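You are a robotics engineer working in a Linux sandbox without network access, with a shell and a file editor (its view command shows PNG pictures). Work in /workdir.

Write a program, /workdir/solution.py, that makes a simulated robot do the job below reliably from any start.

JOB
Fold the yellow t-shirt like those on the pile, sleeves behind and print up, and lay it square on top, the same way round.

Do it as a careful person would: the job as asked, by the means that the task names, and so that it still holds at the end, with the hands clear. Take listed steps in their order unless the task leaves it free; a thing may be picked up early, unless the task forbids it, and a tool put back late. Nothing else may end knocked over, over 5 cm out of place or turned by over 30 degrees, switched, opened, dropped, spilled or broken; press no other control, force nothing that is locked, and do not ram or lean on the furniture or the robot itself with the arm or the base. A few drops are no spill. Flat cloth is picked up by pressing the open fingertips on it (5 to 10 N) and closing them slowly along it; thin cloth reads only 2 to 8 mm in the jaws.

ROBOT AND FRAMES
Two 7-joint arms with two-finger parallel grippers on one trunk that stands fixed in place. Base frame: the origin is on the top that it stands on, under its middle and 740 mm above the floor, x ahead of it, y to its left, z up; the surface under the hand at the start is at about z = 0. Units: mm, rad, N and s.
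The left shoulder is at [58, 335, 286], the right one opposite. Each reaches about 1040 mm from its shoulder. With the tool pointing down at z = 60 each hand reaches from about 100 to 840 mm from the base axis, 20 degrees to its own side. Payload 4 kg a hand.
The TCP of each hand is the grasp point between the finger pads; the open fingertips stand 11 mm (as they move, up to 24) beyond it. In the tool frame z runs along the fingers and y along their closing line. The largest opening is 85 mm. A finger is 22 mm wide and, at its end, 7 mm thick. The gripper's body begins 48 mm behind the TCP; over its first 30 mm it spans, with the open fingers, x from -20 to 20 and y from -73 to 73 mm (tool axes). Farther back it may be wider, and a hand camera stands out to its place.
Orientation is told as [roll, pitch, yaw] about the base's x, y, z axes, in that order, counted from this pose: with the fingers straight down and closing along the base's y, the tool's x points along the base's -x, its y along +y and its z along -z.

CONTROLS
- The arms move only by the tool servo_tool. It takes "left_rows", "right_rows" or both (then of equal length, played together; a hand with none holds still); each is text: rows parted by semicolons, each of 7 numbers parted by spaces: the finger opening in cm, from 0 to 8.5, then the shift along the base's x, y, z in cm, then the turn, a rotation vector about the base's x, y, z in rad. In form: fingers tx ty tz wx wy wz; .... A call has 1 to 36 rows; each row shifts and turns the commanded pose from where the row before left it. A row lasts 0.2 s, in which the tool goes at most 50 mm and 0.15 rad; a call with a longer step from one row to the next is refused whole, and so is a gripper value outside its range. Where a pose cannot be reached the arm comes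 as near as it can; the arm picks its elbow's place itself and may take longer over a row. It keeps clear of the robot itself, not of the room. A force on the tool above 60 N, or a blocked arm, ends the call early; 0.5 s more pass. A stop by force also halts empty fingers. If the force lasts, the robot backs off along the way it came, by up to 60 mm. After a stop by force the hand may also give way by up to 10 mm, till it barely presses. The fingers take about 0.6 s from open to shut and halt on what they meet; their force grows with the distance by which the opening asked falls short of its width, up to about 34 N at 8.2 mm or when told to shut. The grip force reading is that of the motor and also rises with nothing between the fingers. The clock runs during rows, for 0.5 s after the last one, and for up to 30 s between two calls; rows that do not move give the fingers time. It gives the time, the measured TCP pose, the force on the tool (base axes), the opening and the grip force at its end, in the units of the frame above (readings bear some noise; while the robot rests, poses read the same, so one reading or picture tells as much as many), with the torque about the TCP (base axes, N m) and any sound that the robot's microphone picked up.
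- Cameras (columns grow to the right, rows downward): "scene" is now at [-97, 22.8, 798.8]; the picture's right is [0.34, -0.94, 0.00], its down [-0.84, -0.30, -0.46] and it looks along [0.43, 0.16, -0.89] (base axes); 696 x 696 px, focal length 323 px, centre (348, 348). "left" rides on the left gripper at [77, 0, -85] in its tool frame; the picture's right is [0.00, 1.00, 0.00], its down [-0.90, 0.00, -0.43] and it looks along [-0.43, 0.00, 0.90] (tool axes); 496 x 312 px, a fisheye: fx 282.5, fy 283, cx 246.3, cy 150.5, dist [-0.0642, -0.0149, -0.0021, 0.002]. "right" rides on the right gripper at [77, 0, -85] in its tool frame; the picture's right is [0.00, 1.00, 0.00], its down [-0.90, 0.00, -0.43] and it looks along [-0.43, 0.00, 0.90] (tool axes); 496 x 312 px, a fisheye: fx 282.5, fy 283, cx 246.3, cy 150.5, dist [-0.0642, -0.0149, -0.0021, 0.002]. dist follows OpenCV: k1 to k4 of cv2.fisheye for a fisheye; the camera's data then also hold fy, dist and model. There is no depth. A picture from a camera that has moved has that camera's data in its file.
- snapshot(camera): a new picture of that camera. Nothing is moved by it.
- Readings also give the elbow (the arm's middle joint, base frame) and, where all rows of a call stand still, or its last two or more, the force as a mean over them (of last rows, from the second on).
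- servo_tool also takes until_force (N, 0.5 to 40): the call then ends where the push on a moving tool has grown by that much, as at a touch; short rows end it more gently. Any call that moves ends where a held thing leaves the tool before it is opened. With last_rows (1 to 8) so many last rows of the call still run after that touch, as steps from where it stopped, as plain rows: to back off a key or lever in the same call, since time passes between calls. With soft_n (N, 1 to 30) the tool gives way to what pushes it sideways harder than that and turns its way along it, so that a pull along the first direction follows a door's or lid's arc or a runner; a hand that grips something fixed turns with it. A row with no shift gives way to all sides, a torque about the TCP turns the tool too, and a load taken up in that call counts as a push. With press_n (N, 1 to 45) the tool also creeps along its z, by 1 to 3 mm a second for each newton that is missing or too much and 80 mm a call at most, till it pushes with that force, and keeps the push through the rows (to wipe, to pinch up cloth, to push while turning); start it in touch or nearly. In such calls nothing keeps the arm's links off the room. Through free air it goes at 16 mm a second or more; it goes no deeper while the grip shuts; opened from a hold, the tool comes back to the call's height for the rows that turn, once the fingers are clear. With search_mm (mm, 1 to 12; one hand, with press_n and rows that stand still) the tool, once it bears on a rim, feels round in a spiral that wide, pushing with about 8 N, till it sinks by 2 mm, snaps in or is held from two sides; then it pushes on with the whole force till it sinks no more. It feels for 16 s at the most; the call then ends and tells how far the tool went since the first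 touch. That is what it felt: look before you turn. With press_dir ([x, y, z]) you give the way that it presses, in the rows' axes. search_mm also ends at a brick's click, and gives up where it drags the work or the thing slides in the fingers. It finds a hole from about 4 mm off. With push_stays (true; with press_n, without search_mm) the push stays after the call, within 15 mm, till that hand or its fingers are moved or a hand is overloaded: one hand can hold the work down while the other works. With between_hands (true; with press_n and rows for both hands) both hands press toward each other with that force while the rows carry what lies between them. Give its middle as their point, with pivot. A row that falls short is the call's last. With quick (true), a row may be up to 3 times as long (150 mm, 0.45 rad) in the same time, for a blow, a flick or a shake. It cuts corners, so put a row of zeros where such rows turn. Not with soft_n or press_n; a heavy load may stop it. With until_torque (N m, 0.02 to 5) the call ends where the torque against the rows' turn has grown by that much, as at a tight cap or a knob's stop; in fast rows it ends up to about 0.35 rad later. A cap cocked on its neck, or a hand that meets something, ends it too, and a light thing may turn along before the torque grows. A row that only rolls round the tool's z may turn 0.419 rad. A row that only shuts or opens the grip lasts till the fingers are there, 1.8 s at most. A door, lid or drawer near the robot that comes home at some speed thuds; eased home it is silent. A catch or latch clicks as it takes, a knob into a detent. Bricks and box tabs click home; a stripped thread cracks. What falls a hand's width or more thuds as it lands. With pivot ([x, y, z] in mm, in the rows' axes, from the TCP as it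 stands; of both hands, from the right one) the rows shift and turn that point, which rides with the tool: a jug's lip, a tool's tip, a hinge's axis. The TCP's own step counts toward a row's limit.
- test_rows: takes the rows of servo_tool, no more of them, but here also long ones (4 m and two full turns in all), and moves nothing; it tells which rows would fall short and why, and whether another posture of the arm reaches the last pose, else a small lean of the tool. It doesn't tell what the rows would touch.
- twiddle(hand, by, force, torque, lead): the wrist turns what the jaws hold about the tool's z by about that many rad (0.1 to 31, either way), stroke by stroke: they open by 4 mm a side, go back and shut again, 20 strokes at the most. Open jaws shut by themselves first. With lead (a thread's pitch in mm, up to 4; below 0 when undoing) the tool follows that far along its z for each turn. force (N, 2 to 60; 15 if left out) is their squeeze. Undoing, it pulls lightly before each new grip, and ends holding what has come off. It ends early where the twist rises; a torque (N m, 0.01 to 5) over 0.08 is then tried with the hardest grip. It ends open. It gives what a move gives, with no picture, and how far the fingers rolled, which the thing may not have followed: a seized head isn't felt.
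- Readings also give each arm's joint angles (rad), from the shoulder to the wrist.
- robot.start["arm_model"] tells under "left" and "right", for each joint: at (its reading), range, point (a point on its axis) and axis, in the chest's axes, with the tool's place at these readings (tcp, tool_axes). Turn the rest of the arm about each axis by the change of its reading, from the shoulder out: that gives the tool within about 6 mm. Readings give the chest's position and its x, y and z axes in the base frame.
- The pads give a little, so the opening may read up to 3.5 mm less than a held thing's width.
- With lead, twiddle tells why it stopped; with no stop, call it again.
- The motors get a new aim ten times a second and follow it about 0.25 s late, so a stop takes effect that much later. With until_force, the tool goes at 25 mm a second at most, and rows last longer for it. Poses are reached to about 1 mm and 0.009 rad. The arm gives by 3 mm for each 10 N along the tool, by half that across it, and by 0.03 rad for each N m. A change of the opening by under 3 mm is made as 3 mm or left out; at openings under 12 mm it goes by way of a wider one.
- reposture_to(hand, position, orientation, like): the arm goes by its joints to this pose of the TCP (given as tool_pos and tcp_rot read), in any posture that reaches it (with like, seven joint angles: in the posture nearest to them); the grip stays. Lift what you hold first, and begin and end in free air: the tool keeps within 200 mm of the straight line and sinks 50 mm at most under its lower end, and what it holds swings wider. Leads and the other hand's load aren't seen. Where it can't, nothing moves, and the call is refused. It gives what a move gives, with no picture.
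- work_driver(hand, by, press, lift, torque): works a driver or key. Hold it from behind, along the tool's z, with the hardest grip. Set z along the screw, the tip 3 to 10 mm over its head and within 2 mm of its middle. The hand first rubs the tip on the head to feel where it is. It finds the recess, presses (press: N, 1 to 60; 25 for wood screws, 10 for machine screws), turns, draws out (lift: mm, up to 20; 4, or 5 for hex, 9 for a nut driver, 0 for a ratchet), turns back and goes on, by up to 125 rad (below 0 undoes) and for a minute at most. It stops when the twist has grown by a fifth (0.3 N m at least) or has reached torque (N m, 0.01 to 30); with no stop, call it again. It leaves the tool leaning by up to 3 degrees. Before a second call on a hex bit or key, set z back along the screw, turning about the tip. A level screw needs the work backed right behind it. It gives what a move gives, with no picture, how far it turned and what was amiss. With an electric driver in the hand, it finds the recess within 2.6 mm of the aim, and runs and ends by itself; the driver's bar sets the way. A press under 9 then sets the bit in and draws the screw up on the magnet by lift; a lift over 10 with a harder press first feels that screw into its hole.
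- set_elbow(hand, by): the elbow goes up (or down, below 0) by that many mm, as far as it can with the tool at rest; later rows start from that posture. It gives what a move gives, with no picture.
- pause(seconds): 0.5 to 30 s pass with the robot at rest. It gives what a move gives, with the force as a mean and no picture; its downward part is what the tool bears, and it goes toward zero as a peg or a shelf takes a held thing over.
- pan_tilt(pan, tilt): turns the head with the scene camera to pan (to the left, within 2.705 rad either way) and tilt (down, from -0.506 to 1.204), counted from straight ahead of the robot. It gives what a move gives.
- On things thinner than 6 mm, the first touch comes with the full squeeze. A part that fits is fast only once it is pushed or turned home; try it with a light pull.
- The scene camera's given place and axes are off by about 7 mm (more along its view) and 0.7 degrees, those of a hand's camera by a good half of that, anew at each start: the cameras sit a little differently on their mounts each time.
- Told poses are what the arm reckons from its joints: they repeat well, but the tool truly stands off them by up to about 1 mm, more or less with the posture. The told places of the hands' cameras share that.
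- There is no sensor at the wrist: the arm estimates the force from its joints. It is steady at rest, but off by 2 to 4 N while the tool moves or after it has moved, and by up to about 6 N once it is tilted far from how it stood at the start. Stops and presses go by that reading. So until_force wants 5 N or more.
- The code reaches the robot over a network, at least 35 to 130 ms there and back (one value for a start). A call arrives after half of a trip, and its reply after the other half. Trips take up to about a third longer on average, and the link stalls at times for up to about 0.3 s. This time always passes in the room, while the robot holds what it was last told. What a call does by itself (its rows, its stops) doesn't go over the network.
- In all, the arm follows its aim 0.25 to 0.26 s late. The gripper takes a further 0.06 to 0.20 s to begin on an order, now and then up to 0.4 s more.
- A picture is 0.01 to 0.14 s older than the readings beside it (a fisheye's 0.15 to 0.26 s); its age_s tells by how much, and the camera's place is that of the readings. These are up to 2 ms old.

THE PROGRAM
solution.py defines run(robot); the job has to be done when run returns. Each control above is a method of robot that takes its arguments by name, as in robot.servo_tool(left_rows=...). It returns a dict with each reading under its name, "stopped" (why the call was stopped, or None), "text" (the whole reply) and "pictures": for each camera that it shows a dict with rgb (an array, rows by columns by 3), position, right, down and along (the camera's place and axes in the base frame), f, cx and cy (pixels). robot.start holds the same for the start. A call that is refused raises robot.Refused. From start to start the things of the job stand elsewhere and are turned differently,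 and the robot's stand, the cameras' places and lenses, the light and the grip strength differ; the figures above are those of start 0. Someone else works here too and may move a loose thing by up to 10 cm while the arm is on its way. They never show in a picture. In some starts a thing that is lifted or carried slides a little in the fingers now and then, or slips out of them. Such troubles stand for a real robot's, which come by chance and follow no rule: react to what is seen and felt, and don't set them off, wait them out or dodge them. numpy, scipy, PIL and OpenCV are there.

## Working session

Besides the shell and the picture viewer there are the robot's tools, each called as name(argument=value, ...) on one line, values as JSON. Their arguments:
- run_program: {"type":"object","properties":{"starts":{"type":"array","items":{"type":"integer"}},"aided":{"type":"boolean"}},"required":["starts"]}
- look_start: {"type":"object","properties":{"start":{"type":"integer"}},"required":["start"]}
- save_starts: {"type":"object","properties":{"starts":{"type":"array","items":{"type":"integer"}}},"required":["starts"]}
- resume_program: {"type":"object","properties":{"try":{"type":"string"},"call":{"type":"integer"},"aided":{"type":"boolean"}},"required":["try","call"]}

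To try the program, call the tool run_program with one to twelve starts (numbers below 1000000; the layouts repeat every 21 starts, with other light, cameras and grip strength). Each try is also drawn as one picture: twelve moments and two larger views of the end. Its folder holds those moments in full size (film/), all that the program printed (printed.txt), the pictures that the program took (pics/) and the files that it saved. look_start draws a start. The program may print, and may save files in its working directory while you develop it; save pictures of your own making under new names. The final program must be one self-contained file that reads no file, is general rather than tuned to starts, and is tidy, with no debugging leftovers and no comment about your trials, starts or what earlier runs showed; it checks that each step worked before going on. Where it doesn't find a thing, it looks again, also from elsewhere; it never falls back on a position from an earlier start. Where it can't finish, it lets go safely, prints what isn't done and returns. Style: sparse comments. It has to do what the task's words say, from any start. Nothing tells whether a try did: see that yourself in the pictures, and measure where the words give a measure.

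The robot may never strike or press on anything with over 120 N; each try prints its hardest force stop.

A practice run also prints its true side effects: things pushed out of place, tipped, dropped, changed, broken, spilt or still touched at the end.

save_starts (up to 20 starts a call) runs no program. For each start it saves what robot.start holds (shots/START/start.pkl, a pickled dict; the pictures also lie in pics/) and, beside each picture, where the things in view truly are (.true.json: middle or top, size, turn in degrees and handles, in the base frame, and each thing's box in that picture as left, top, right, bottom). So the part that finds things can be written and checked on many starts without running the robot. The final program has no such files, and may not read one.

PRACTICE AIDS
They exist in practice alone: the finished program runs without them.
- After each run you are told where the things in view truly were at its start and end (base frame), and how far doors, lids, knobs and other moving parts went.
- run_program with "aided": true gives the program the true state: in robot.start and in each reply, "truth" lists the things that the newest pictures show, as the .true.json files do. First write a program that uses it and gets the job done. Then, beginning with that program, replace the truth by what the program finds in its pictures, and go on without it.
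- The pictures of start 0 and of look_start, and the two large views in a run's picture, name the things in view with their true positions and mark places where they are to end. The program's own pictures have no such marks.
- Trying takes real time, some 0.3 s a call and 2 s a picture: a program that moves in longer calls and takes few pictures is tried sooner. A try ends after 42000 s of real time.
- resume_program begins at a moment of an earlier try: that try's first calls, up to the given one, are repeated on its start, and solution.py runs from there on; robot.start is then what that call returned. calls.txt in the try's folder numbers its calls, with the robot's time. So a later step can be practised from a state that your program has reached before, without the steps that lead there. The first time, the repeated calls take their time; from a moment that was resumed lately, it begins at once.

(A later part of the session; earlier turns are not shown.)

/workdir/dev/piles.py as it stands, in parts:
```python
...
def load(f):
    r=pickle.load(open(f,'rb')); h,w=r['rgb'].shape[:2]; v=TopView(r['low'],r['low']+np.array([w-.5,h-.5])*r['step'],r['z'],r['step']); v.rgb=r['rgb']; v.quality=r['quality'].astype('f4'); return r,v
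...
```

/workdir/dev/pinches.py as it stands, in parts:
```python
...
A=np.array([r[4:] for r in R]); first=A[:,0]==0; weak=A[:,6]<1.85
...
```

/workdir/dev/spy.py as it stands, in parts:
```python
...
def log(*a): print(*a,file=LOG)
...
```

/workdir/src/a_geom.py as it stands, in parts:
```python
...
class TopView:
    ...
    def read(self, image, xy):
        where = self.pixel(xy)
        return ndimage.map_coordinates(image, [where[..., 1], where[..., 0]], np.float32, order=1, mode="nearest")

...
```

View /workdir/v/a.png

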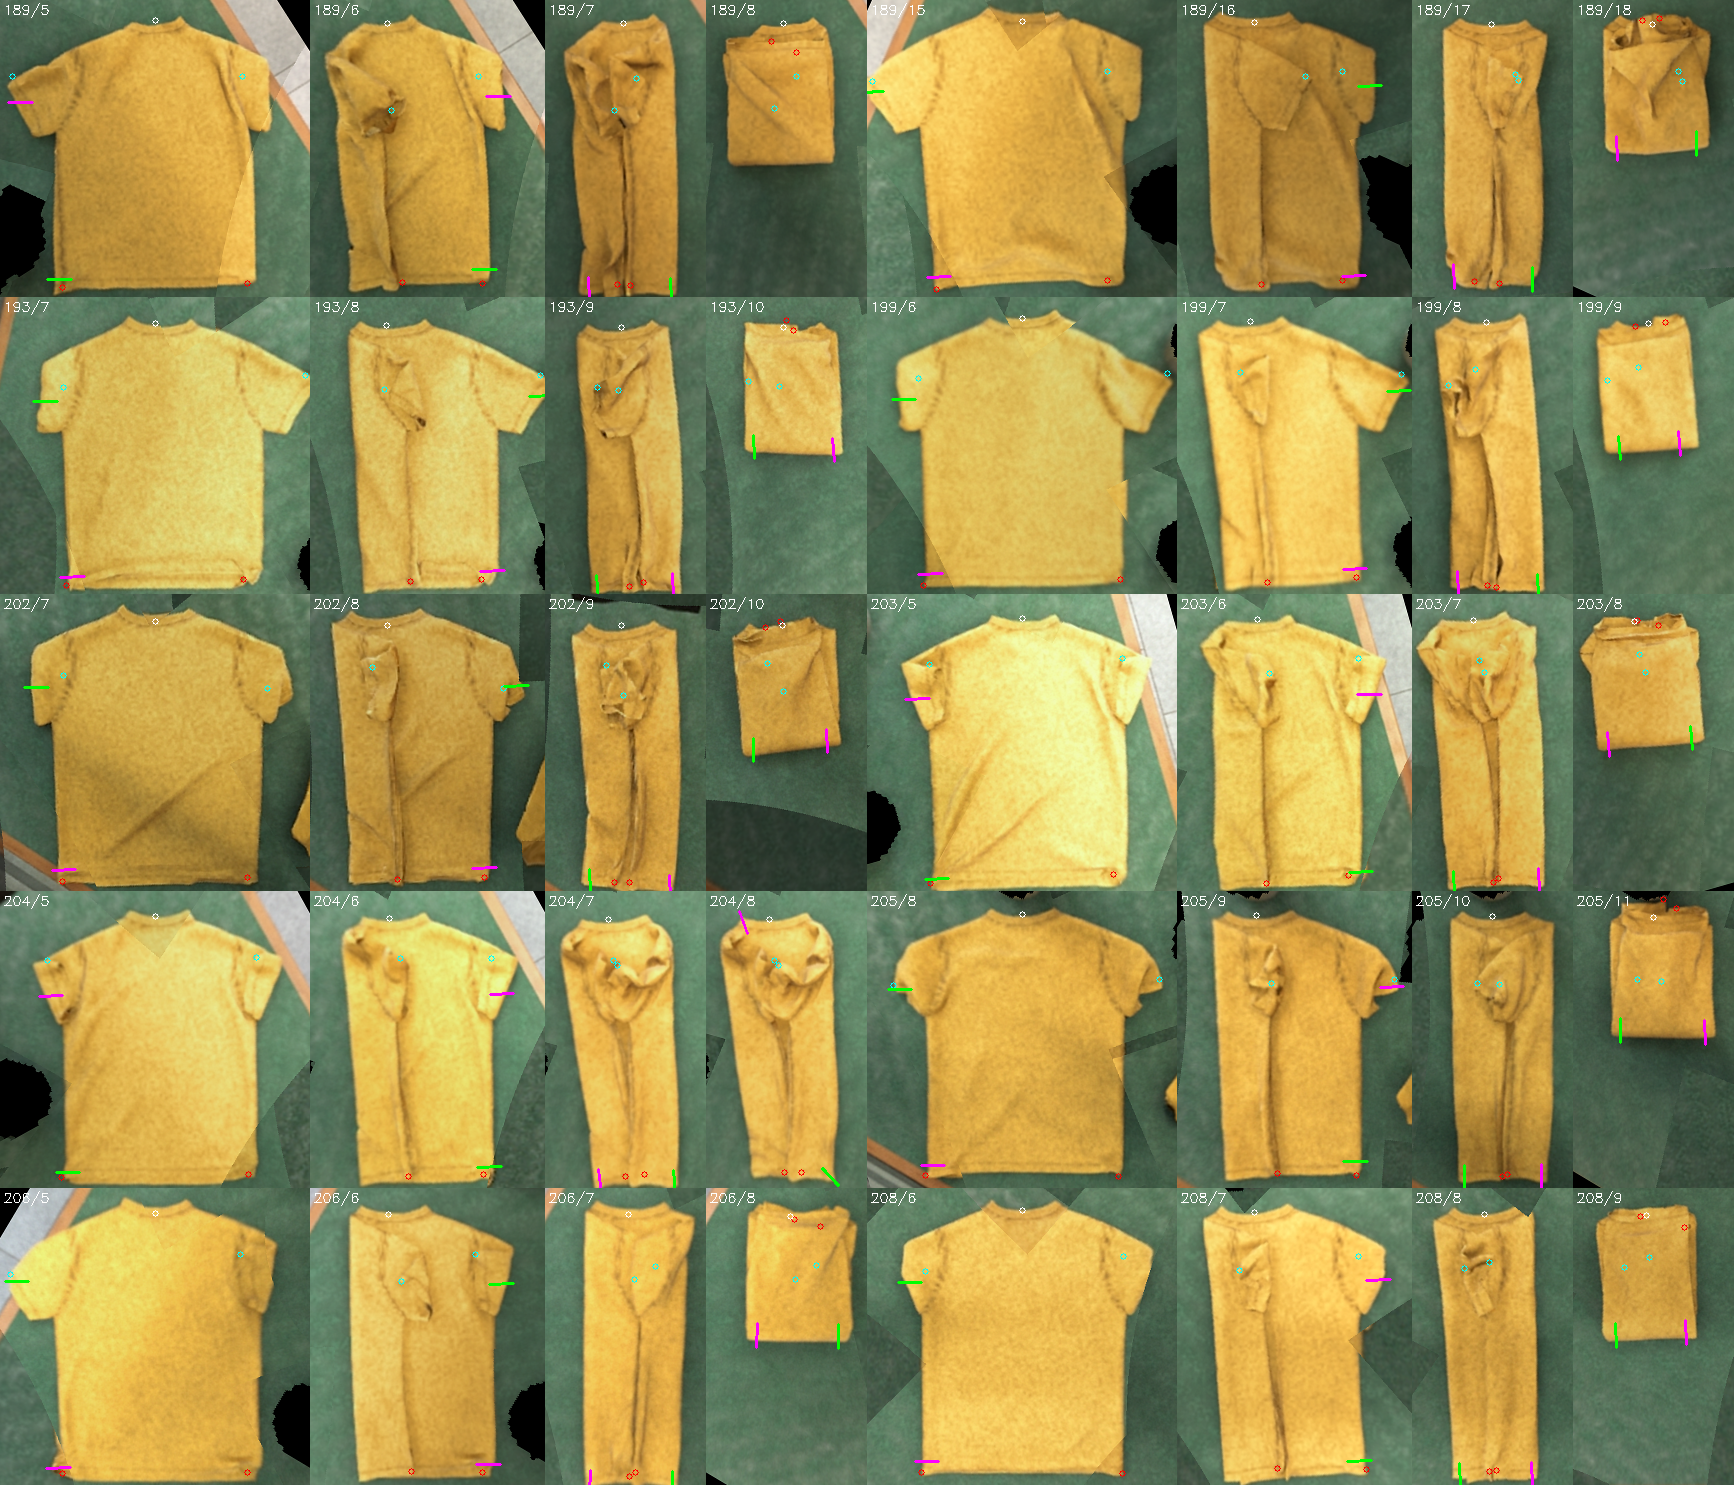

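```bash
cd /workdir; for a in 189:5 189:15 193:7 197:6 199:6 200:5 202:7 202:14 203:5 204:5 205:8 206:5 208:6; do s=${a%:*}; k=${a#*:}; echo -n "$a: "; for j in 0 1 2 3; do grep "SHIRT $(printf %02d $((k+j)))_" runs/021_start$s/log.txt | awk '{printf "%s ", $NF}'; done; echo; done; python3 - <<'E'
import json,glob
print(json.load(open('/workdir/shots/1/pics/000_scene.true.json'))['things'][:2])
E
grep -h "BEFORE" runs/021_start189/log.txt | cut -c1-900; cat dev/pinches.py; python3 dev/pinches.py 021 | tail -30
```

```text
189:5: 21.0 44.0 46.0 46.0 
189:15: 20.0 26.0 37.0 50.0 
193:7: 24.0 33.0 61.0 46.0 
197:6: 50.0 49.0 53.0 46.0 
199:6: 23.0 34.0 51.0 43.0 
200:5: 32.0 36.0 48.0 46.0 
202:7: 25.0 30.0 43.0 46.0 
202:14: 27.0 30.0 38.0 
203:5: 24.0 35.0 40.0 43.0 
204:5: 28.0 52.0 52.0 52.0 
205:8: 29.0 37.0 48.0 45.0 
206:5: 25.0 29.0 32.0 47.0 
208:6: 29.0 32.0 45.0 44.0 
[{'name': 'yellow souvenir t-shirt', 'centre': [273.0, 201.0, 26.0], 'corners': [[334.0, 297.0, 8.0], [175.0, 264.0, 5.0], [192.0, 141.0, 31.0], [344.0, 86.0, 7.0]], 'top_z': 73.0, 'own_corners': [[288.0, 189.0, 1.0], [271.0, 254.0, 1.0], [259.0, 294.0, 5.0], [317.0, 112.0, 1.0]], 'lies_open': 0.23, 'neck': [303.0, 312.0, 1.0], 'box': [268, 268, 371, 338]}, {'name': 'folded yellow t-shirt', 'centre': [255.0, -113.0, 31.0], 'size': [189.0, 229.0, 21.0], 'yaw': -118.0, 'tilt': 0, 'foot_top_z': [21.0, 42.0], 'box': [390, 287, 495, 387]}]
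BEFORE {'name': 'yellow souvenir t-shirt', 'centre': [264.0, 443.0, 58.0], 'corners': [[155.0, 512.0, 48.0], [186.0, 329.0, 44.0], [377.0, 388.0, 56.0], [346.0, 531.0, 52.0]], 'top_z': 84.0, 'own_corners': [[194.0, 367.0, 44.0], [172.0, 481.0, 49.0], [218.0, 475.0, 57.0], [204.0, 482.0, 66.0]], 'lies_open': 0.26, 'neck': [159.0, 424.0, 43.0]}
import sys,re,glob,numpy as np
R=[]
pat=r'([lr]):\[([^\]]*)\] y(\S+) q7 \S+ l\[([^\]]*)\] el\d+ w(\S+) F(\d+)'
for d in glob.glob(f'/workdir/runs/{sys.argv[1]}_start*'):
    prev={};kind='';n=0
    for l in open(d+'/log.txt'):
        if l.startswith('== ') and l.split()[1] in('t1','t2','hem','side_folds','half_folds','stackings'): kind=l.split()[1]
        if l.startswith('PLAN'): n=0
        if not l.startswith('  ['): continue
        cur={m[0]:(np.array(m[1].split(),float),float(m[2]),np.array(m[3].split(),float),float(m[4]),float(m[5])) for m in re.findall(pat,l)}
        if re.search(r' \d+p ',l):
            for h,(p,y,le,w,F) in cur.items():
                if w>20: continue
                inw=p[:2]-prev[h][0][:2]; yaw=y+np.arctan2(p[1]-(330 if h=='l' else -330),p[0]-60); c=np.array([-np.sin(yaw),np.cos(yaw)]); c*=np.sign(c@inw)
                R.append((d.split('start')[1],l.split()[0],kind,h,n,le@c,abs(le@[c[1],-c[0]]),prev[h][0][2],p[2],F,w,np.linalg.norm(inw),*p[:2]))
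            n+=1
        prev.update(cur)
A=np.array([r[4:] for r in R]); first=A[:,0]==0; weak=A[:,6]<1.85
print('n',first.sum(),'weak',(weak&first).sum(),'retries',(~first).sum(),(weak&~first).sum())
print('tip(+ = pointing inward, outer finger low) rows; along cols')
for lo,hi in((-2,-.45),(-.45,-.25),(-.25,-.08),(-.08,.08),(.08,.25),(.25,.45),(.45,2)):
    print(f'{lo:5}..{hi:5}',*[f"{(m&weak).sum():2}/{m.sum():3}" for a,b in((0,.15),(.15,.35),(.35,2)) for m in [first&(A[:,1]>=lo)&(A[:,1]<hi)&(A[:,2]>=a)&(A[:,2]<b)]])
for k in sorted({r[2] for r in R}): m=first&np.array([r[2]==k for r in R]); print(k,(m&weak).sum(),m.sum(),end='; ')
print()
if len(sys.argv)>2:
  for r in R:
    if r[10]<1.85 and r[4]==0: print(*r[:4],'tip %.2f al %.2f z %d>%d F%d w%.1f sh%d'%r[5:12],'@%d,%d'%r[12:])
n 250 weak 32 retries 39 9
tip(+ = pointing inward, outer finger low) rows; along cols
   -2..-0.45  0/  0  0/  0  0/  0
-0.45..-0.25  0/  0  0/  0  0/  0
-0.25..-0.08  0/  0  0/  0  0/  0
-0.08.. 0.08 18/176  5/ 34  9/ 40
 0.08.. 0.25  0/  0  0/  0  0/  0
 0.25.. 0.45  0/  0  0/  0  0/  0
 0.45..    2  0/  0  0/  0  0/  0
half_folds 5 26; hem 6 52; side_folds 5 54; stackings 1 19; t1 3 19; t2 12 80; 
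```

```bash
cd /workdir; for s in 199 208 206 193 205 189; do echo "-- $s"; grep -A14 "== stackings" runs/021_start$s/log.txt | grep -E "PLAN|t=" | sed -E 's/ \([0-9]+\)//; s/ q7 [-0-9.]+//g; s/ el[0-9]+//g; s/costs.*//' | cut -c1-170 | head -9; done; grep -h "^PILE" runs/021_start*/log.txt | awk '{print $0}' | cut -c1-90 | awk 'NR%3==0'
```

```text
-- 199
PLAN call 292 cpu 5.5 l [368.  125.2] -> [ 174.2 -213.9] maxlean 0.56 r [274. 149.] -> [ 164.9 -310.4] maxlean 0.64 
  [293] t=448.1 17q l:[365 105  94] y0.4 l[-0.2  0. ] w38.4 F1 r:[263 132  94] y-1.7 l[ 0.3 -0.1] w38.4 F1 
  [294] t=449.3 2 l:[364 107  11] y0.4 l[-0.2  0.1] w38.4 F3 r:[264 133  10] y-1.7 l[ 0.2 -0.2] w38.4 F2 
  [295] t=451.9 10p l:[369 123   9] y0.4 l[-0.2  0.1] w6.8 F11 r:[274 149  10] y-1.7 l[ 0.2 -0.2] w6.8 F14 
  [297] t=455.6 15 l:[401 269 293] y-0.1 l[-0.3 -0.2] w6.5 F2 r:[309 289 289] y-1.8 l[0.2 0.2] w6.5 F2 
-- 208
PLAN call 172 cpu 7.9 l [338.2  49. ] -> [ 187.2 -430.5] maxlean 0.88 r [334.8 -63.7] -> [ 138.2 -532. ] maxlean 0.25 
  [173] t=413.0 14q l:[357  50  91] y2.3 l[ 0.  -0.1] w38.1 F3 r:[355 -65  92] y0.8 l[0.  0.3] w38.5 F2 
  [174] t=415.0 2 l:[357  48   9] y2.3 l[ 0.  -0.1] w38.5 F4 r:[353 -64  10] y0.8 l[0.  0.2] w38.5 F2 
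  [175] t=417.6 10p l:[342  47   9] y2.3 l[ 0.  -0.1] w2.0 F10 r:[338 -62   8] y0.8 l[0.  0.3] w7.3 F10 
  [177] t=421.5 15 l:[196  55 287] y2.6 l[-0.  -0.2] w2.0 F1 r:[193 -60 284] y0.4 l[-0.   0.1] w4.4 F2 
  [179] t=427.9 28 l:[ 381 -525  294] y2.3 l[ 0.1 -0.9] w2.0 F3 r:[ 331 -625  288] y1.9 l[-0.  0.] w4.4 F3 
  [181] t=431.3 13 l:[ 188 -431   59] y2.5 l[-0.2 -0.4] w2.0 F3 r:[ 139 -533   55] y2.3 l[-0.1  0.1] w4.4 F5 
  [183] t=433.4 6 l:[ 164 -419  143] y2.6 l[-0.2 -0.4] w24.0 F1 r:[ 114 -519  138] y2.4 l[-0.  0.] w24.4 F2 
  [184] t=438.8 20q l:[442 407 200] y0.0 l[ 0. -0.] w85.1 F1 r:[ 359 -581  200] y-0.0 l[-0. -0.] w85.1 F2 
-- 206
PLAN call 151 cpu 1.5 r [338.7 -18.2] -> [394.7 372.8] maxlean 0.40 l [224.9  48.1] -> [350.5 496.8] maxlean 0.25 
  [152] t=337.6 15q l:[216  32  92] y0.6 l[ 0.1 -0.1] w38.1 F1 r:[330 -36  92] y-1.3 l[-0.1  0. ] w38.4 F2 
  [153] t=339.5 3 l:[215  31   9] y0.6 l[ 0.1 -0.1] w38.4 F2 r:[330 -34   9] y-1.3 l[-0.1  0.1] w38.4 F3 
  [154] t=342.0 10p l:[224  45   6] y0.5 l[ 0.1 -0.1] w6.7 F9 r:[339 -18   8] y-1.4 l[-0.1  0.1] w8.0 F12 
  [156] t=345.9 16 l:[298 179 295] y0.1 l[ 0.1 -0.1] w6.4 F2 r:[412 112 293] y-1.4 l[-0.1 -0. ] w6.7 F2 
  [158] t=349.1 12 l:[139 421 299] y-2.1 l[ 0.  -0.3] w6.1 F2 r:[182 298 299] y-2.6 l[-0.   0.1] w6.7 F2 
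  [160] t=353.0 16 l:[350 496  52] y-1.7 l[-0. -0.] w6.1 F3 r:[395 373  57] y-2.4 l[0.  0.4] w7.2 F5 
  [162] t=354.9 5 l:[376 507 140] y-1.7 l[0. 0.] w24.0 F1 r:[420 380 144] y-2.3 l[0.1 0.4] w24.0 F2 
  [163] t=359.8 18q l:[358 581 200] y-0.0 l[0. 0.] w85.1 F2 r:[ 432 -443  201] y-0.0 l[-0. -0.] w85.1 F4 
-- 193
PLAN call 235 cpu 5.5 l [386.9 132.6] -> [ 165.6 -189.6] maxlean 0.56 r [261.2 155.7] -> [ 160.9 -317.3] maxlean 0.62 
  [236] t=481.1 16q l:[383 113  93] y0.3 l[-0.1  0. ] w38.4 F4 r:[250 139  93] y-1.8 l[0.1 0. ] w37.9 F2 
  [237] t=482.8 2 l:[382 114   9] y0.3 l[-0.1  0. ] w38.4 F2 r:[248 141   8] y-1.8 l[ 0.1 -0.1] w37.9 F2 
  [238] t=485.4 10p l:[387 130   8] y0.3 l[-0.1  0. ] w5.3 F9 r:[260 157   5] y-1.8 l[ 0.1 -0.1] w0.0 F10 
  [239] t=486.5 3 r:[253 143   4] y-1.8 l[ 0.1 -0.1] w48.5 F3 
  [240] t=489.1 10p r:[265 164   5] y-1.8 l[ 0.1 -0.1] w1.2 F13 
  [241] t=490.3 3 r:[255 146   2] y-1.8 l[ 0.1 -0.1] w58.3 F4 
-- 205
PLAN call 211 cpu 15.4 l [294.6 244.7] -> [ 93.3 -79.4] maxlean 0.53 r [227.3 125.8] -> [  92.2 -216. ] maxlean 0.75 
  [212] t=614.3 10q l:[307 230  92] y1.1 l[-0.1 -0.1] w38.4 F2 r:[244 114  93] y-0.2 l[-0.   0.1] w38.0 F1 
  [213] t=616.1 2 l:[306 229   9] y1.1 l[-0.1 -0.1] w38.4 F3 r:[243 116   7] y-0.2 l[0.1 0.1] w38.0 F2 
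  [214] t=618.8 10p l:[295 243   8] y1.0 l[-0.1 -0.1] w7.6 F11 r:[229 129   6] y-0.2 l[0.1 0.1] w8.0 F11 
  [216] t=622.5 15 l:[185 311 274] y0.8 l[-0.1 -0.1] w6.5 F4 r:[116 189 272] y-0.4 l[-0.   0.1] w6.8 F2 
  [218] t=627.0 19 l:[279 -81 278] y2.3 l[-0.1 -0.1] w6.5 F2 r:[ 277 -217  278] y1.1 l[-0.   0.1] w6.8 F2 
  [220] t=630.9 16 l:[ 95 -78  60] y2.7 l[-0.4 -0.4] w4.2 F5 r:[  94 -215   56] y0.2 l[-0.7  0. ] w6.8 F4 
  [222] t=632.8 6 l:[ 78 -78 146] y2.7 l[-0.4 -0.4] w23.9 F1 r:[  77 -217  149] y0.1 l[-0.6 -0. ] w23.6 F1 
  [223] t=638.0 19q l:[360 580 201] y0.0 l[-0. -0.] w85.1 F1 r:[ 442 -408  200] y0.0 l[0. 0.] w85.1 F1 
-- 189
PLAN call 289 cpu 1.9 r [318.3 -21.9] -> [361.4 394.7] maxlean 0.40 l [204.7  38.1] -> [329.4 519.1] maxlean 0.38 
  [290] t=747.0 15q l:[196  20  93] y0.7 l[ 0.1 -0.1] w38.4 F0 r:[311 -39  93] y-1.3 l[-0.1 -0. ] w38.4 F1 
  [291] t=749.0 3 l:[197  21   9] y0.7 l[ 0.2 -0.1] w38.9 F3 r:[311 -40   9] y-1.3 l[-0.1  0. ] w38.4 F2 
  [292] t=751.6 10p l:[205  36   7] y0.7 l[ 0.2 -0.1] w7.3 F9 r:[318 -23   7] y-1.3 l[-0.1  0.1] w6.7 F12 
  [294] t=755.6 16 l:[263 168 288] y0.2 l[ 0.1 -0.1] w4.8 F1 r:[376 106 286] y-1.4 l[-0.1  0. ] w3.1 F2 
  [296] t=759.7 16 l:[119 465 292] y-2.4 l[ 0.  -0.4] w4.5 F1 r:[151 341 293] y-2.7 l[-0.3  0.3] w3.1 F1 
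  [298] t=765.1 23 l:[330 518  53] y-1.9 l[-0. -0.] w4.5 F5 r:[363 394  57] y-2.4 l[0.  0.4] w3.1 F3 
  [300] t=767.1 5 l:[356 526 140] y-1.9 l[ 0. -0.] w24.4 F1 r:[387 401 145] y-2.4 l[0.1 0.4] w24.1 F2 
  [301] t=771.4 18q l:[358 581 200] y0.0 l[ 0. -0.] w85.1 F1 r:[ 431 -445  200] y-0.0 l[0. 0.] w84.8 F2 
PILE [ 250.  -244.5] 1.5 match 0.74 r 45.2 off [-7.7 43.8] 0.5
PILE [  70.5 -542.2] 346.0 match 0.53 r 46.0 off [-0.6 36.7] -2.0
PILE [  64.3 -541.4] 343.0 match 0.61 r 45.1 off [ 0.4 42.9] 1.0
PILE [ -46. -513.] 348.0 match 0.39 r 45.1 off [-1.7 42.5] -1.0
PILE [217.3 -76.5] 359.0 match 0.72 r 45.3 off [-3.4 39.7] 1.0
PILE [ 259.3 -127.2] 347.0 match 0.50 r 47.6 off [-5.6 42.1] -2.0
PILE [282.7 516.5] 176.5 match 0.58 r 44.8 off [-0.8 30.7] 0.5
PILE [286.8 516.3] 176.0 match 0.73 r 44.7 off [-0.7 34.9] 1.0
PILE [284.9 515.5] 176.0 match 0.72 r 44.6 off [-1.7 33. ] 1.0
PILE [ 177.8 -144. ] 5.5 match 0.43 r 46.9 off [-3.9 34.8] -3.5
PILE [284.2 404.4] 199.0 match 0.43 r 47.2 off [ 0.9 34.5] -3.0
PILE [ 241.5 -518.9] 335.0 match 0.55 r 45.9 off [ 0.1 36.5] -2.0
PILE [ 242.7 -519.4] 334.5 match 0.56 r 45.8 off [ 0.1 35.2] -1.5
```

```bash
cd /workdir; cat dev/res.py; cat dev/x2.py | head -60; cat dev/snaps.py; for s in 203 208 206; do grep -E "== (stackings|half_folds)" runs/021_start$s/log.txt | head -2; grep "SHIRT 0[89]" runs/021_start$s/log.txt | cut -c1-50; done; sed -n 1,5p runs/021_start203/calls.txt | cut -c1-150; awk 'NR>=125 && NR<=175' runs/021_start203/calls.txt | cut -c1-70
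```

```text
# ---- resume harness: RES=(start, pile centre xy, pile angle deg, scene shift)
def resumed_job(robot,start,pile,angle,shift):
    now=robot.start; st=pickle.load(open(f'/workdir/shots/{start}/start.pkl','rb'))
    robot.start=st; job=Job(robot); a=job.arms
    o=robot.pause(seconds=0.5); a.reading=o; a.opening={h:min(o[h+'_width'],85.) for h in HANDS}
    job.scene_shift[:2]=shift
    job.room=Room([dict(p,position=p['position']+job.scene_shift) for p in job.scenes])
    an=np.radians(angle); job.room.note_pile(Frame(np.array(pile)-36*way(an),an),42); job.layout=Layout(job.room); a.settle_in(job.room)
    return job
SN={'k':0}
def snap(arms,tag,hands=HANDS):
    SN['k']+=1
    arms.robot.pause(seconds=0.5) if tag.endswith('+') else None
    for h in hands:
        p=arms.robot.snapshot(camera=h)['pictures'][h]; cv2.imwrite(f"s{SN['k']:02d}_{tag.strip('+')}_{h[0]}.png",p['rgb'][:,:,::-1])
def run(robot):
    try: experiment(Spy(robot))
    except Exception as e: log(traceback.format_exc()); print('CRASH',repr(e)[:200])
    log('DONE t',S['t'],'real',round(time.time()-T0))
def carry_out(arms, paths):
    def part(*stages):
        return {hand: path[1:][np.isin(path[1:, STAGE], stages)] for hand, path in paths.items()}
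    arms.follow(part(APPROACH), quick=True); arms.follow(part(DOWN), slack=14)
    snap(arms,'down')
    rows = {}
    for hand, path in part(PINCH).items():
        shift = (path[-1, :2] - part(DOWN)[hand][-1, :2]) / 60
        rows[hand] = [[NIP_OPENING / 10, 0, 0, 0, 0, 0, 0]] * 4
        rows[hand] += [[NIP_OPENING / 10 * left, *shift, 0, 0, 0, 0] for left in np.linspace(1,0,7)[1:]]
    arms.play(rows, press_n=10, press_dir=[0, 0, -1]); snap(arms,'shut')
    c=part(CARRY); n=len(c['left'])
    arms.follow({h:p[:1] for h,p in c.items()}); snap(arms,'up'); 
    cut=[1,4,n-4,n-2,n]
    for a,b in zip(cut,cut[1:]):
        if b>a: arms.follow({h:p[a:b] for h,p in c.items()}); snap(arms,'mid',['scene'])
    snap(arms,'end')
    r=part(RELEASE)
    arms.follow({h:p[:1] for h,p in r.items()}); snap(arms,'open')
    arms.follow({h:p[1:] for h,p in r.items()}); snap(arms,'off')
    arms.follow(part(RETURN), quick=True); arms.go_home()
def release(xy, z, turn, out, lean=(0.0, 0.0)):
    if S.get('plain'):
        return [node(pose(xy, z + 2, turn, 30, lean), RELEASE, 3), node(pose(xy, z + 3, turn, 30, lean), RELEASE, 3),
            node(pose(xy, z + 10, turn, 30, lean), RELEASE, 1), node(pose(xy, z + 90, turn, 30), RELEASE)]
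    return [node(pose(xy + out * 6, z + 2, turn, 24, lean), RELEASE, 3),
            node(pose(xy + out * 12, z + 3, turn, 24, lean), RELEASE, 3),
            node(pose(xy + out * 50, z + 6, turn, 24, lean), RELEASE, 1),
            node(pose(xy + out * 52, z + 90, turn, 24), RELEASE)]

def by_fold(job,packet,frame,target,floor,drag,depth=28):
    edges = [np.median([packet.reach(frame, v=v, side=side) for v in (240, 260, 280)]) for side in (1, -1)]
    middle, half = np.mean(edges), (edges[0] - edges[1]) / 2 - 22
    grips = [Grip(frame(u, packet.reach(frame, u=u,side=-1)), -frame.v, depth, skew=0.0) for u in (middle + half, middle - half)]
    length=436-np.mean([frame.local(g.at)[1] for g in grips])+20
    errands=[]
    for hands in itertools.permutations(HANDS):
        held, sides = dict(zip(hands, grips)), dict(zip(hands, (-1, 1)))
        errands.append((0, haul_errand(held, sides, frame(middle, 400), target, length, floor, drag)))
    return errands
def experiment(robot):
    job=resumed_job(robot,15,(285,518),177,(25,10))
    frame=Frame((78.8,11.2),np.radians(-2.8))
    packet=job.see_shirt(400,12); pile=job.room.pile
    job.act([by_fold(job,packet,frame,Frame(pile(0,PACK_FOLD+15),pile.angle),42,d) for d in (25,10)])
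    last_look(job)
# snaps.py cols scale files... : crops of hand pictures round the fingers
import sys,cv2,numpy as np
cols=int(sys.argv[1]);sc=float(sys.argv[2]);ims=[]
for f in sys.argv[3:]:
    a=cv2.imread(f)
    a=cv2.resize(a[130:560,130:696],(300,230),interpolation=cv2.INTER_AREA) if a.shape[0]>400 else a[82:312,96:396]
    a=cv2.resize(a,None,fx=sc,fy=sc,interpolation=cv2.INTER_CUBIC); cv2.putText(a,f.split('start')[1][:-4],(3,14),0,.5,(255,255,255),1); ims.append(a)
while len(ims)%cols: ims.append(ims[0]*0)
cv2.imwrite('/workdir/v/a.png',np.vstack([np.hstack(ims[i:i+cols]) for i in range(0,len(ims),cols)]))
== half_folds call 130
== stackings call 149
SHIRT 08_shirt call 143 t=345.6 centre [ 304.5 -15
== half_folds call 155
== stackings call 171
SHIRT 08_shirt call 155 t=362.8 centre [368.7  -8.
SHIRT 09_shirt call 167 t=394.7 centre [257.5  -4.
== half_folds call 130
== stackings call 150
SHIRT 08_shirt call 144 t=323.3 centre [321.6  84.
1 4.9 s servo_tool
2 7.9 s reposture_to
3 8.0 s snapshot
4 10.1 s servo_tool
5 10.2 s snapshot
125 298.0 s servo_tool
126 301.0 s servo_tool
127 301.1 s snapshot
128 305.0 s servo_tool
129 305.1 s snapshot
130 308.8 s servo_tool
131 312.4 s test_rows
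132 317.2 s servo_tool
133 318.9 s servo_tool
134 321.5 s servo_tool
135 325.5 s servo_tool
136 327.4 s servo_tool
137 332.5 s servo_tool
138 335.4 s reposture_to
139 337.3 s reposture_to
140 337.4 s snapshot
141 341.5 s servo_tool
142 341.6 s snapshot
143 345.6 s servo_tool
144 346.0 s snapshot
145 349.9 s servo_tool
146 349.9 s snapshot
147 352.5 s servo_tool
148 352.6 s snapshot
149 357.3 s servo_tool
150 358.4 s test_rows
151 362.8 s servo_tool
152 364.0 s servo_tool
153 366.7 s servo_tool
154 366.7 s snapshot
155 371.1 s servo_tool
156 371.2 s snapshot
157 377.8 s servo_tool
158 377.9 s snapshot
159 381.1 s servo_tool
160 381.2 s snapshot
161 383.6 s servo_tool
162 387.8 s servo_tool
163 389.6 s reposture_to
164 392.4 s reposture_to
165 392.4 s snapshot
166 396.3 s servo_tool
167 396.4 s snapshot
168 399.4 s servo_tool
169 399.5 s snapshot
170 403.6 s servo_tool
171 405.0 s test_rows
172 409.0 s servo_tool
173 410.2 s servo_tool
174 412.8 s servo_tool
175 420.7 s servo_tool
```

```bash
cd /workdir; python3 dev/pinches.py 021 v | tail -33; cat >> dev/pinches.py <<'E'
if len(sys.argv)>2:
  for name,col in (('z0',3),('z',4),('F',5),('shift',7)):
    q=np.percentile(A[first,col],[0,20,40,60,80,100]); print(name,*[f"{a:.0f}..{b:.0f}:{(m&weak).sum()}/{m.sum()}" for a,b in zip(q,q[1:]) for m in [first&(A[:,col]>=a)&(A[:,col]<=b)]])
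  print('w hist',np.histogram(A[first,6],[-1,.5,1,1.5,1.85,2.5,3.5,4.5,6,8,20])[0])
E
python3 dev/pinches.py 021 v | tail -5
```

```text
half_folds 5 26; hem 6 52; side_folds 5 54; stackings 1 19; t1 3 19; t2 12 80; 
189 [137] half_folds l tip 0.02 al 0.36 z 10>4 F10 w0.0 sh17 @229,225
189 [158] t1 r tip 0.00 al 0.00 z 8>7 F8 w0.0 sh16 @328,37
189 [197] t2 r tip 0.00 al 0.00 z 7>2 F12 w0.0 sh18 @243,-104
189 [214] hem r tip 0.00 al 0.00 z 7>4 F9 w1.7 sh18 @229,-79
193 [201] side_folds l tip -0.02 al 0.61 z 13>8 F11 w1.2 sh18 @128,254
193 [201] side_folds r tip -0.03 al 0.10 z 8>3 F10 w0.0 sh17 @145,-38
193 [238] stackings r tip -0.02 al 0.14 z 8>5 F10 w0.0 sh20 @260,157
203 [56] t1 r tip 0.00 al 0.00 z 7>4 F9 w1.6 sh15 @208,203
203 [86] hem l tip 0.00 al 0.00 z 7>2 F8 w1.6 sh18 @227,100
203 [121] side_folds l tip -0.02 al 0.10 z 8>3 F8 w1.6 sh17 @378,185
203 [235] hem r tip 0.00 al 0.00 z 6>3 F9 w1.6 sh14 @480,146
202 [64] t2 r tip 0.00 al 0.00 z 7>2 F12 w0.0 sh19 @226,108
202 [159] half_folds r tip -0.03 al 0.64 z 13>6 F8 w0.0 sh15 @504,2
202 [211] t2 l tip 0.00 al 0.00 z 7>4 F8 w1.3 sh16 @520,456
202 [267] half_folds r tip -0.05 al 0.72 z 13>7 F9 w0.0 sh18 @529,24
199 [206] hem r tip 0.00 al 0.00 z 7>2 F9 w1.6 sh17 @459,36
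199 [256] side_folds l tip -0.04 al 0.61 z 12>8 F8 w1.6 sh18 @119,243
197 [141] hem l tip -0.02 al 0.10 z 9>1 F10 w1.5 sh15 @416,-209
206 [53] t1 r tip 0.00 al 0.00 z 6>3 F9 w1.6 sh15 @155,195
206 [67] t2 l tip 0.00 al 0.00 z 6>3 F11 w1.6 sh18 @228,-77
206 [106] side_folds l tip 0.00 al 0.00 z 8>2 F9 w0.0 sh16 @511,-43
206 [134] half_folds r tip 0.02 al 0.36 z 10>5 F9 w1.6 sh18 @225,-227
204 [140] half_folds l tip 0.04 al 0.45 z 11>4 F13 w1.6 sh15 @218,258
204 [160] t2 l tip -0.00 al 0.41 z 11>7 F10 w1.6 sh17 @204,245
204 [203] t2 l tip 0.00 al 0.32 z 8>5 F9 w1.6 sh16 @83,-192
195 [101] t2 l tip 0.00 al 0.22 z 8>4 F9 w0.0 sh15 @30,-186
195 [191] t2 r tip 0.00 al 0.00 z 7>2 F8 w1.6 sh16 @457,-223
200 [88] hem r tip 0.00 al 0.00 z 7>2 F11 w1.7 sh16 @134,177
200 [203] t2 r tip 0.02 al 0.54 z 12>6 F8 w1.7 sh15 @562,384
205 [82] t2 l tip 0.04 al 0.22 z 9>4 F9 w1.5 sh17 @517,433
205 [96] t2 l tip 0.02 al 0.22 z 10>4 F8 w0.0 sh16 @537,400
205 [96] t2 r tip 0.03 al 0.32 z 10>5 F11 w1.5 sh17 @109,204
z0 6..7:12/103 7..7:9/86 7..8:16/138 8..10:13/104 10..53:11/64
z 1..2:8/65 2..3:12/100 3..4:13/96 4..6:14/109 6..52:7/58
F 6..9:20/87 9..10:16/132 10..10:5/71 10..11:9/127 11..14:7/92
shift 12..16:6/52 16..16:10/54 16..17:3/52 17..18:11/58 18..21:6/51
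w hist [11  0  2 19 83 83 20 11 17  4]
```

```bash
cd /workdir; python3 - <<'E'
import re,glob
for run in ('020','021'):
  for d in sorted(glob.glob(f'runs/{run}_start*')):
    L=open(d+'/log.txt').read().split('\n'); on=None
    for l in L:
        if l.startswith('== half_folds') or l.startswith('== stackings'): on=l.split()[1][:4]; s=''
        elif on and l.startswith('  ['):
            if re.search(r' \d+p ',l): s+=' P('+' '.join(f'{h}{w} al{(float(a)**2+float(b)**2)**.5:.1f}' for h,a,b,w in re.findall(r'([lr]):\[[^\]]*\] y\S+ q7 \S+ l\[\s*(\S+)\s+([^\]\s]+)\s*\] el\d+ w(\S+)',l))+')'
        elif on and (l.startswith('SHIRT') or l.startswith('== RESULT') or l.startswith('!!')):
            if s: print(d[5:].replace('_start',' '),on,s,l[:34] if on=='stac' else l[:8])
            on=None
E
```

```text
020 168 stac  P(l0.0 al0.3 r2.3 al0.2) P(l3.6 al0.3) SHIRT 06_shirt call 89 t=228.7 cen
020 168 stac  P(l3.1 al0.1 r2.7 al0.2) SHIRT 07_shirt call 119 t=313.2 ce
020 168 stac  P(l2.3 al0.3 r1.7 al0.7) P(r2.3 al0.7) SHIRT 08_shirt call 144 t=408.4 ce
020 168 stac  P(l3.6 al0.0 r2.3 al0.1) SHIRT 09_shirt call 168 t=479.4 ce
020 168 stac  P(l2.3 al0.5 r2.7 al0.0) SHIRT 10_shirt call 186 t=541.3 ce
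020 168 stac  P(l2.1 al0.0 r2.1 al0.1) SHIRT 11_shirt call 207 t=575.5 ce
020 168 half  P(l3.1 al0.0 r2.3 al0.4) SHIRT 13
020 169 stac  P(l3.3 al0.0 r3.0 al0.4) SHIRT 09_shirt call 132 t=343.7 ce
020 169 half  P(l1.9 al0.1 r1.5 al0.3) P(r2.2 al0.3) SHIRT 11
020 169 stac  P(l8.5 al0.1 r6.7 al0.1) == RESULT 12_end fault 0.50 [ 5.6 
020 170 stac  P(l2.3 al0.0 r3.5 al0.0) SHIRT 08_shirt call 105 t=307.2 ce
020 170 half  P(l4.1 al0.5 r6.4 al0.8) SHIRT 10
020 170 stac  P(l7.2 al0.0 r7.5 al0.1) == RESULT 11_end fault 0.52 [10.6 
020 171 stac  P(l4.0 al0.1 r4.8 al0.4) SHIRT 08_shirt call 111 t=289.6 ce
020 171 half  P(l2.4 al0.4 r4.4 al0.1) SHIRT 10
020 171 stac  P(l7.2 al0.1 r6.4 al0.1) == RESULT 11_end fault 0.30 [-1.2 
020 172 stac  P(l5.5 al0.0 r3.2 al0.0) SHIRT 08_shirt call 106 t=277.1 ce
020 172 half  P(l7.2 al0.1 r2.9 al0.2) SHIRT 10
020 172 stac  P(l3.2 al0.0 r5.5 al0.1) SHIRT 17_shirt call 249 t=642.6 ce
020 173 stac  P(l5.6 al0.1 r2.8 al0.4) SHIRT 08_shirt call 105 t=281.8 ce
020 173 half  P(l3.1 al0.1 r2.5 al0.5) SHIRT 10
020 173 stac  P(l7.6 al0.6 r6.7 al0.3) == RESULT 11_end fault 1.27 [ 7.  
020 175 stac  P(l2.4 al0.0 r2.9 al0.6) SHIRT 08_shirt call 105 t=305.5 ce
020 175 half  P(l0.0 al0.2 r0.0 al0.8) P(l3.5 al0.2 r0.0 al0.7) P(r2.4 al0.7) SHIRT 10
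020 175 stac  P(l2.9 al0.0 r5.9 al0.4) == RESULT 11_end fault 2.39 [8.4 7
020 177 stac  P(l2.3 al0.0 r2.3 al0.3) SHIRT 08_shirt call 101 t=306.9 ce
020 177 half  P(l1.9 al0.9 r2.7 al0.7) SHIRT 10
020 177 stac  P(l8.0 al0.1 r7.2 al0.3) == RESULT 11_end fault 2.20 [-17.3
020 177 stac  P(l6.5 al0.0 r2.7 al0.0) SHIRT 17_shirt call 241 t=725.5 ce
020 177 half  P(l6.5 al0.1 r7.2 al0.3) SHIRT 19
020 177 stac  P(l7.6 al0.1 r8.0 al0.3) == RESULT 20_end fault 0.44 [1.3 2
020 180 stac  P(l5.6 al0.4 r6.3 al0.1) SHIRT 07_shirt call 88 t=266.7 cen
020 180 stac  P(l2.6 al0.1 r5.0 al0.0) SHIRT 09_shirt call 120 t=348.8 ce
020 180 half  P(l3.3 al0.2 r3.6 al0.1) SHIRT 11
020 180 stac  P(l7.9 al0.1 r6.3 al0.1) == RESULT 12_end fault 0.61 [-8.8 
020 184 stac  P(l4.8 al0.1 r2.7 al0.0) SHIRT 08_shirt call 104 t=286.6 ce
020 184 half  P(l4.5 al0.0 r3.3 al0.5) SHIRT 10
020 184 stac  P(l6.9 al0.1 r6.9 al0.1) == RESULT 11_end fault 1.33 [-27.6
020 184 stac  P(l4.8 al0.1 r2.7 al0.0) SHIRT 18_shirt call 257 t=682.4 ce
020 184 half  P(l1.5 al0.1 r2.4 al0.2) P(l3.6 al0.1) SHIRT 20
020 184 stac  P(l3.9 al0.4 r8.4 al0.0) == RESULT 21_end fault 1.42 [-15.6
020 187 stac  P(l2.4 al0.0 r2.9 al0.1) SHIRT 07_shirt call 113 t=299.0 ce
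020 187 half  P(l2.9 al0.5 r7.7 al0.4) SHIRT 09
020 188 stac  P(l1.9 al0.0 r2.3 al0.0) SHIRT 08_shirt call 104 t=252.3 ce
020 188 half  P(l3.0 al0.1 r2.3 al0.1) SHIRT 10
020 188 stac  P(l8.4 al0.1 r6.1 al0.1) == RESULT 11_end fault 2.12 [-8.3 
021 189 half  P(l0.0 al0.4 r2.0 al0.0) P(l0.8 al0.4) P(l1.7 al0.4) SHIRT 08
021 189 half  P(l2.5 al0.0 r2.0 al0.4) SHIRT 18
021 189 stac  P(l7.3 al0.2 r6.7 al0.1) == RESULT 19_end fault 0.30 [ 7.9 
021 193 half  P(l2.9 al0.1 r1.9 al0.1) SHIRT 10
021 193 stac  P(l5.3 al0.1 r0.0 al0.1) P(r1.2 al0.1) P(r3.6 al0.1) == RESULT 11_end fault 9.72 [21.5 
021 197 half  P(l2.7 al0.1 r2.4 al0.0) SHIRT 09
021 197 stac  P(l6.8 al0.2 r8.0 al0.0) P(r2.4 al0.1) == RESULT 10_end fault 5.20 [ -12.
021 199 half  P(l2.9 al0.1 r4.8 al0.1) SHIRT 09
021 199 stac  P(l6.8 al0.2 r6.8 al0.3) == RESULT 10_end fault 0.66 [-18.3
021 200 half  P(l2.7 al0.2 r3.6 al0.4) SHIRT 08
021 202 half  P(l2.3 al0.1 r0.0 al0.6) P(r0.0 al0.6) P(r3.1 al0.6) SHIRT 10
021 202 stac  P(l6.5 al0.1 r7.5 al0.2) == RESULT 11_end fault 1.13 [2.2 7
021 202 half  P(l2.1 al0.0 r0.0 al0.7) P(r0.0 al0.7) P(r2.1 al0.7) !! fold 
021 203 half  P(l2.0 al0.2 r2.4 al0.4) SHIRT 08
021 203 stac  P(l8.4 al0.1 r7.2 al0.1) == RESULT 09_end fault 1.10 [0.8 1
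021 204 half  P(l1.6 al0.4 r3.6 al0.4) P(l0.8 al0.4) P(l0.0 al0.4) !! fold 
021 205 half  P(l2.7 al0.1 r3.0 al0.4) SHIRT 11
021 205 stac  P(l7.6 al0.1 r8.0 al0.1) == RESULT 12_end fault 0.96 [18.  
021 206 half  P(l2.4 al0.0 r1.6 al0.4) P(r2.4 al0.4) SHIRT 08
021 206 stac  P(l6.7 al0.1 r8.0 al0.1) == RESULT 09_end fault 0.76 [17.2 
021 208 half  P(l2.4 al0.1 r2.4 al0.3) SHIRT 09
021 208 stac  P(l2.0 al0.1 r7.3 al0.3) == RESULT 10_end fault 0.99 [-11.4
```

```bash
cd /workdir; python3 dev/pinches.py 018; python3 dev/pinches.py 014; grep -E "^ROOM|^PILE|fit |== can" runs/021_start206/log.txt | cut -c1-130; grep -A3 "== half_folds" runs/021_start206/log.txt | cut -c1-200; awk 'NR>=126 && NR<=134' runs/021_start206/calls.txt
```

```text
n 317 weak 44 retries 62 30
tip(+ = pointing inward, outer finger low) rows; along cols
   -2..-0.45  0/  0  2/  2  3/  3
-0.45..-0.25  2/  4  1/  3  2/  2
-0.25..-0.08  2/ 16  4/ 16  6/ 12
-0.08.. 0.08 21/222  1/ 21  0/ 12
 0.08.. 0.25  0/  2  0/  2  0/  0
 0.25.. 0.45  0/  0  0/  0  0/  0
 0.45..    2  0/  0  0/  0  0/  0
half_folds 4 20; hem 16 102; side_folds 2 58; stackings 0 14; t1 3 13; t2 19 110; 
n 167 weak 29 retries 0 0
tip(+ = pointing inward, outer finger low) rows; along cols
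   -2..-0.45  0/  0  0/  0  0/  0
-0.45..-0.25  1/  1  0/  1  3/  4
-0.25..-0.08  4/ 10  2/  8  1/  6
-0.08.. 0.08 15/120  0/  4  3/ 12
 0.08.. 0.25  0/  0  0/  1  0/  0
 0.25.. 0.45  0/  0  0/  0  0/  0
 0.45..    2  0/  0  0/  0  0/  0
half_folds 3 10; hem 16 56; side_folds 0 20; stackings 1 6; t1 1 15; t2 8 60; 
PILE [285.2 402.8] 197.0 match 0.67 r 45.1 off [-0.9 34.9] -1.0
ROOM [718.5 158.8 462.1 501.6] [0 0 0 1] shift [7.5 7.5 0. ] home [358.3 581.2] [ 432.6 -445.3] cpu 2.7
  fit [369.5 177.9] -105.6 miss -31..72
  fit [ 171.9 -191.4] 58.4 miss -9..4
== can 9/34 [ 172. -191.] @58 short 0 place 3 1 3 1 1 cpu 3
  fit [ 163.9 -197.9] 58.1 miss -3..2
PILE [284.2 404.4] 199.0 match 0.43 r 47.2 off [ 0.9 34.5] -3.0
== half_folds call 130
PLAN call 131 cpu 0.5 r [ 225.7 -226.3] -> [425.3 125.1] maxlean 0.39 l [ 110.7 -159.1] -> [308.6 189.5] maxlean 0.28 costs 2.0 [2]
  [132] t=295.9 (3139) 19q l:[ 103 -177   91] y1.0 q7 -1.4 l[ 0. -0.] el123 w38.4 F2 r:[ 217 -243   95] y-1.0 q7 -0.8 l[-0.3 -0. ] el25 w38.1 F2 
  [133] t=297.2 (3151) 3 l:[ 101 -176    7] y1.0 q7 -1.5 l[-0.  0.] el127 w38.4 F2 r:[ 216 -243   10] y-1.0 q7 -0.5 l[-0.3  0.2] el58 w38.1 F3 
126 283.0 s reposture_to
127 283.1 s snapshot
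128 286.4 s servo_tool
129 286.5 s snapshot
130 289.8 s servo_tool
131 290.7 s test_rows
132 295.9 s servo_tool
133 297.2 s servo_tool
134 299.7 s servo_tool
```

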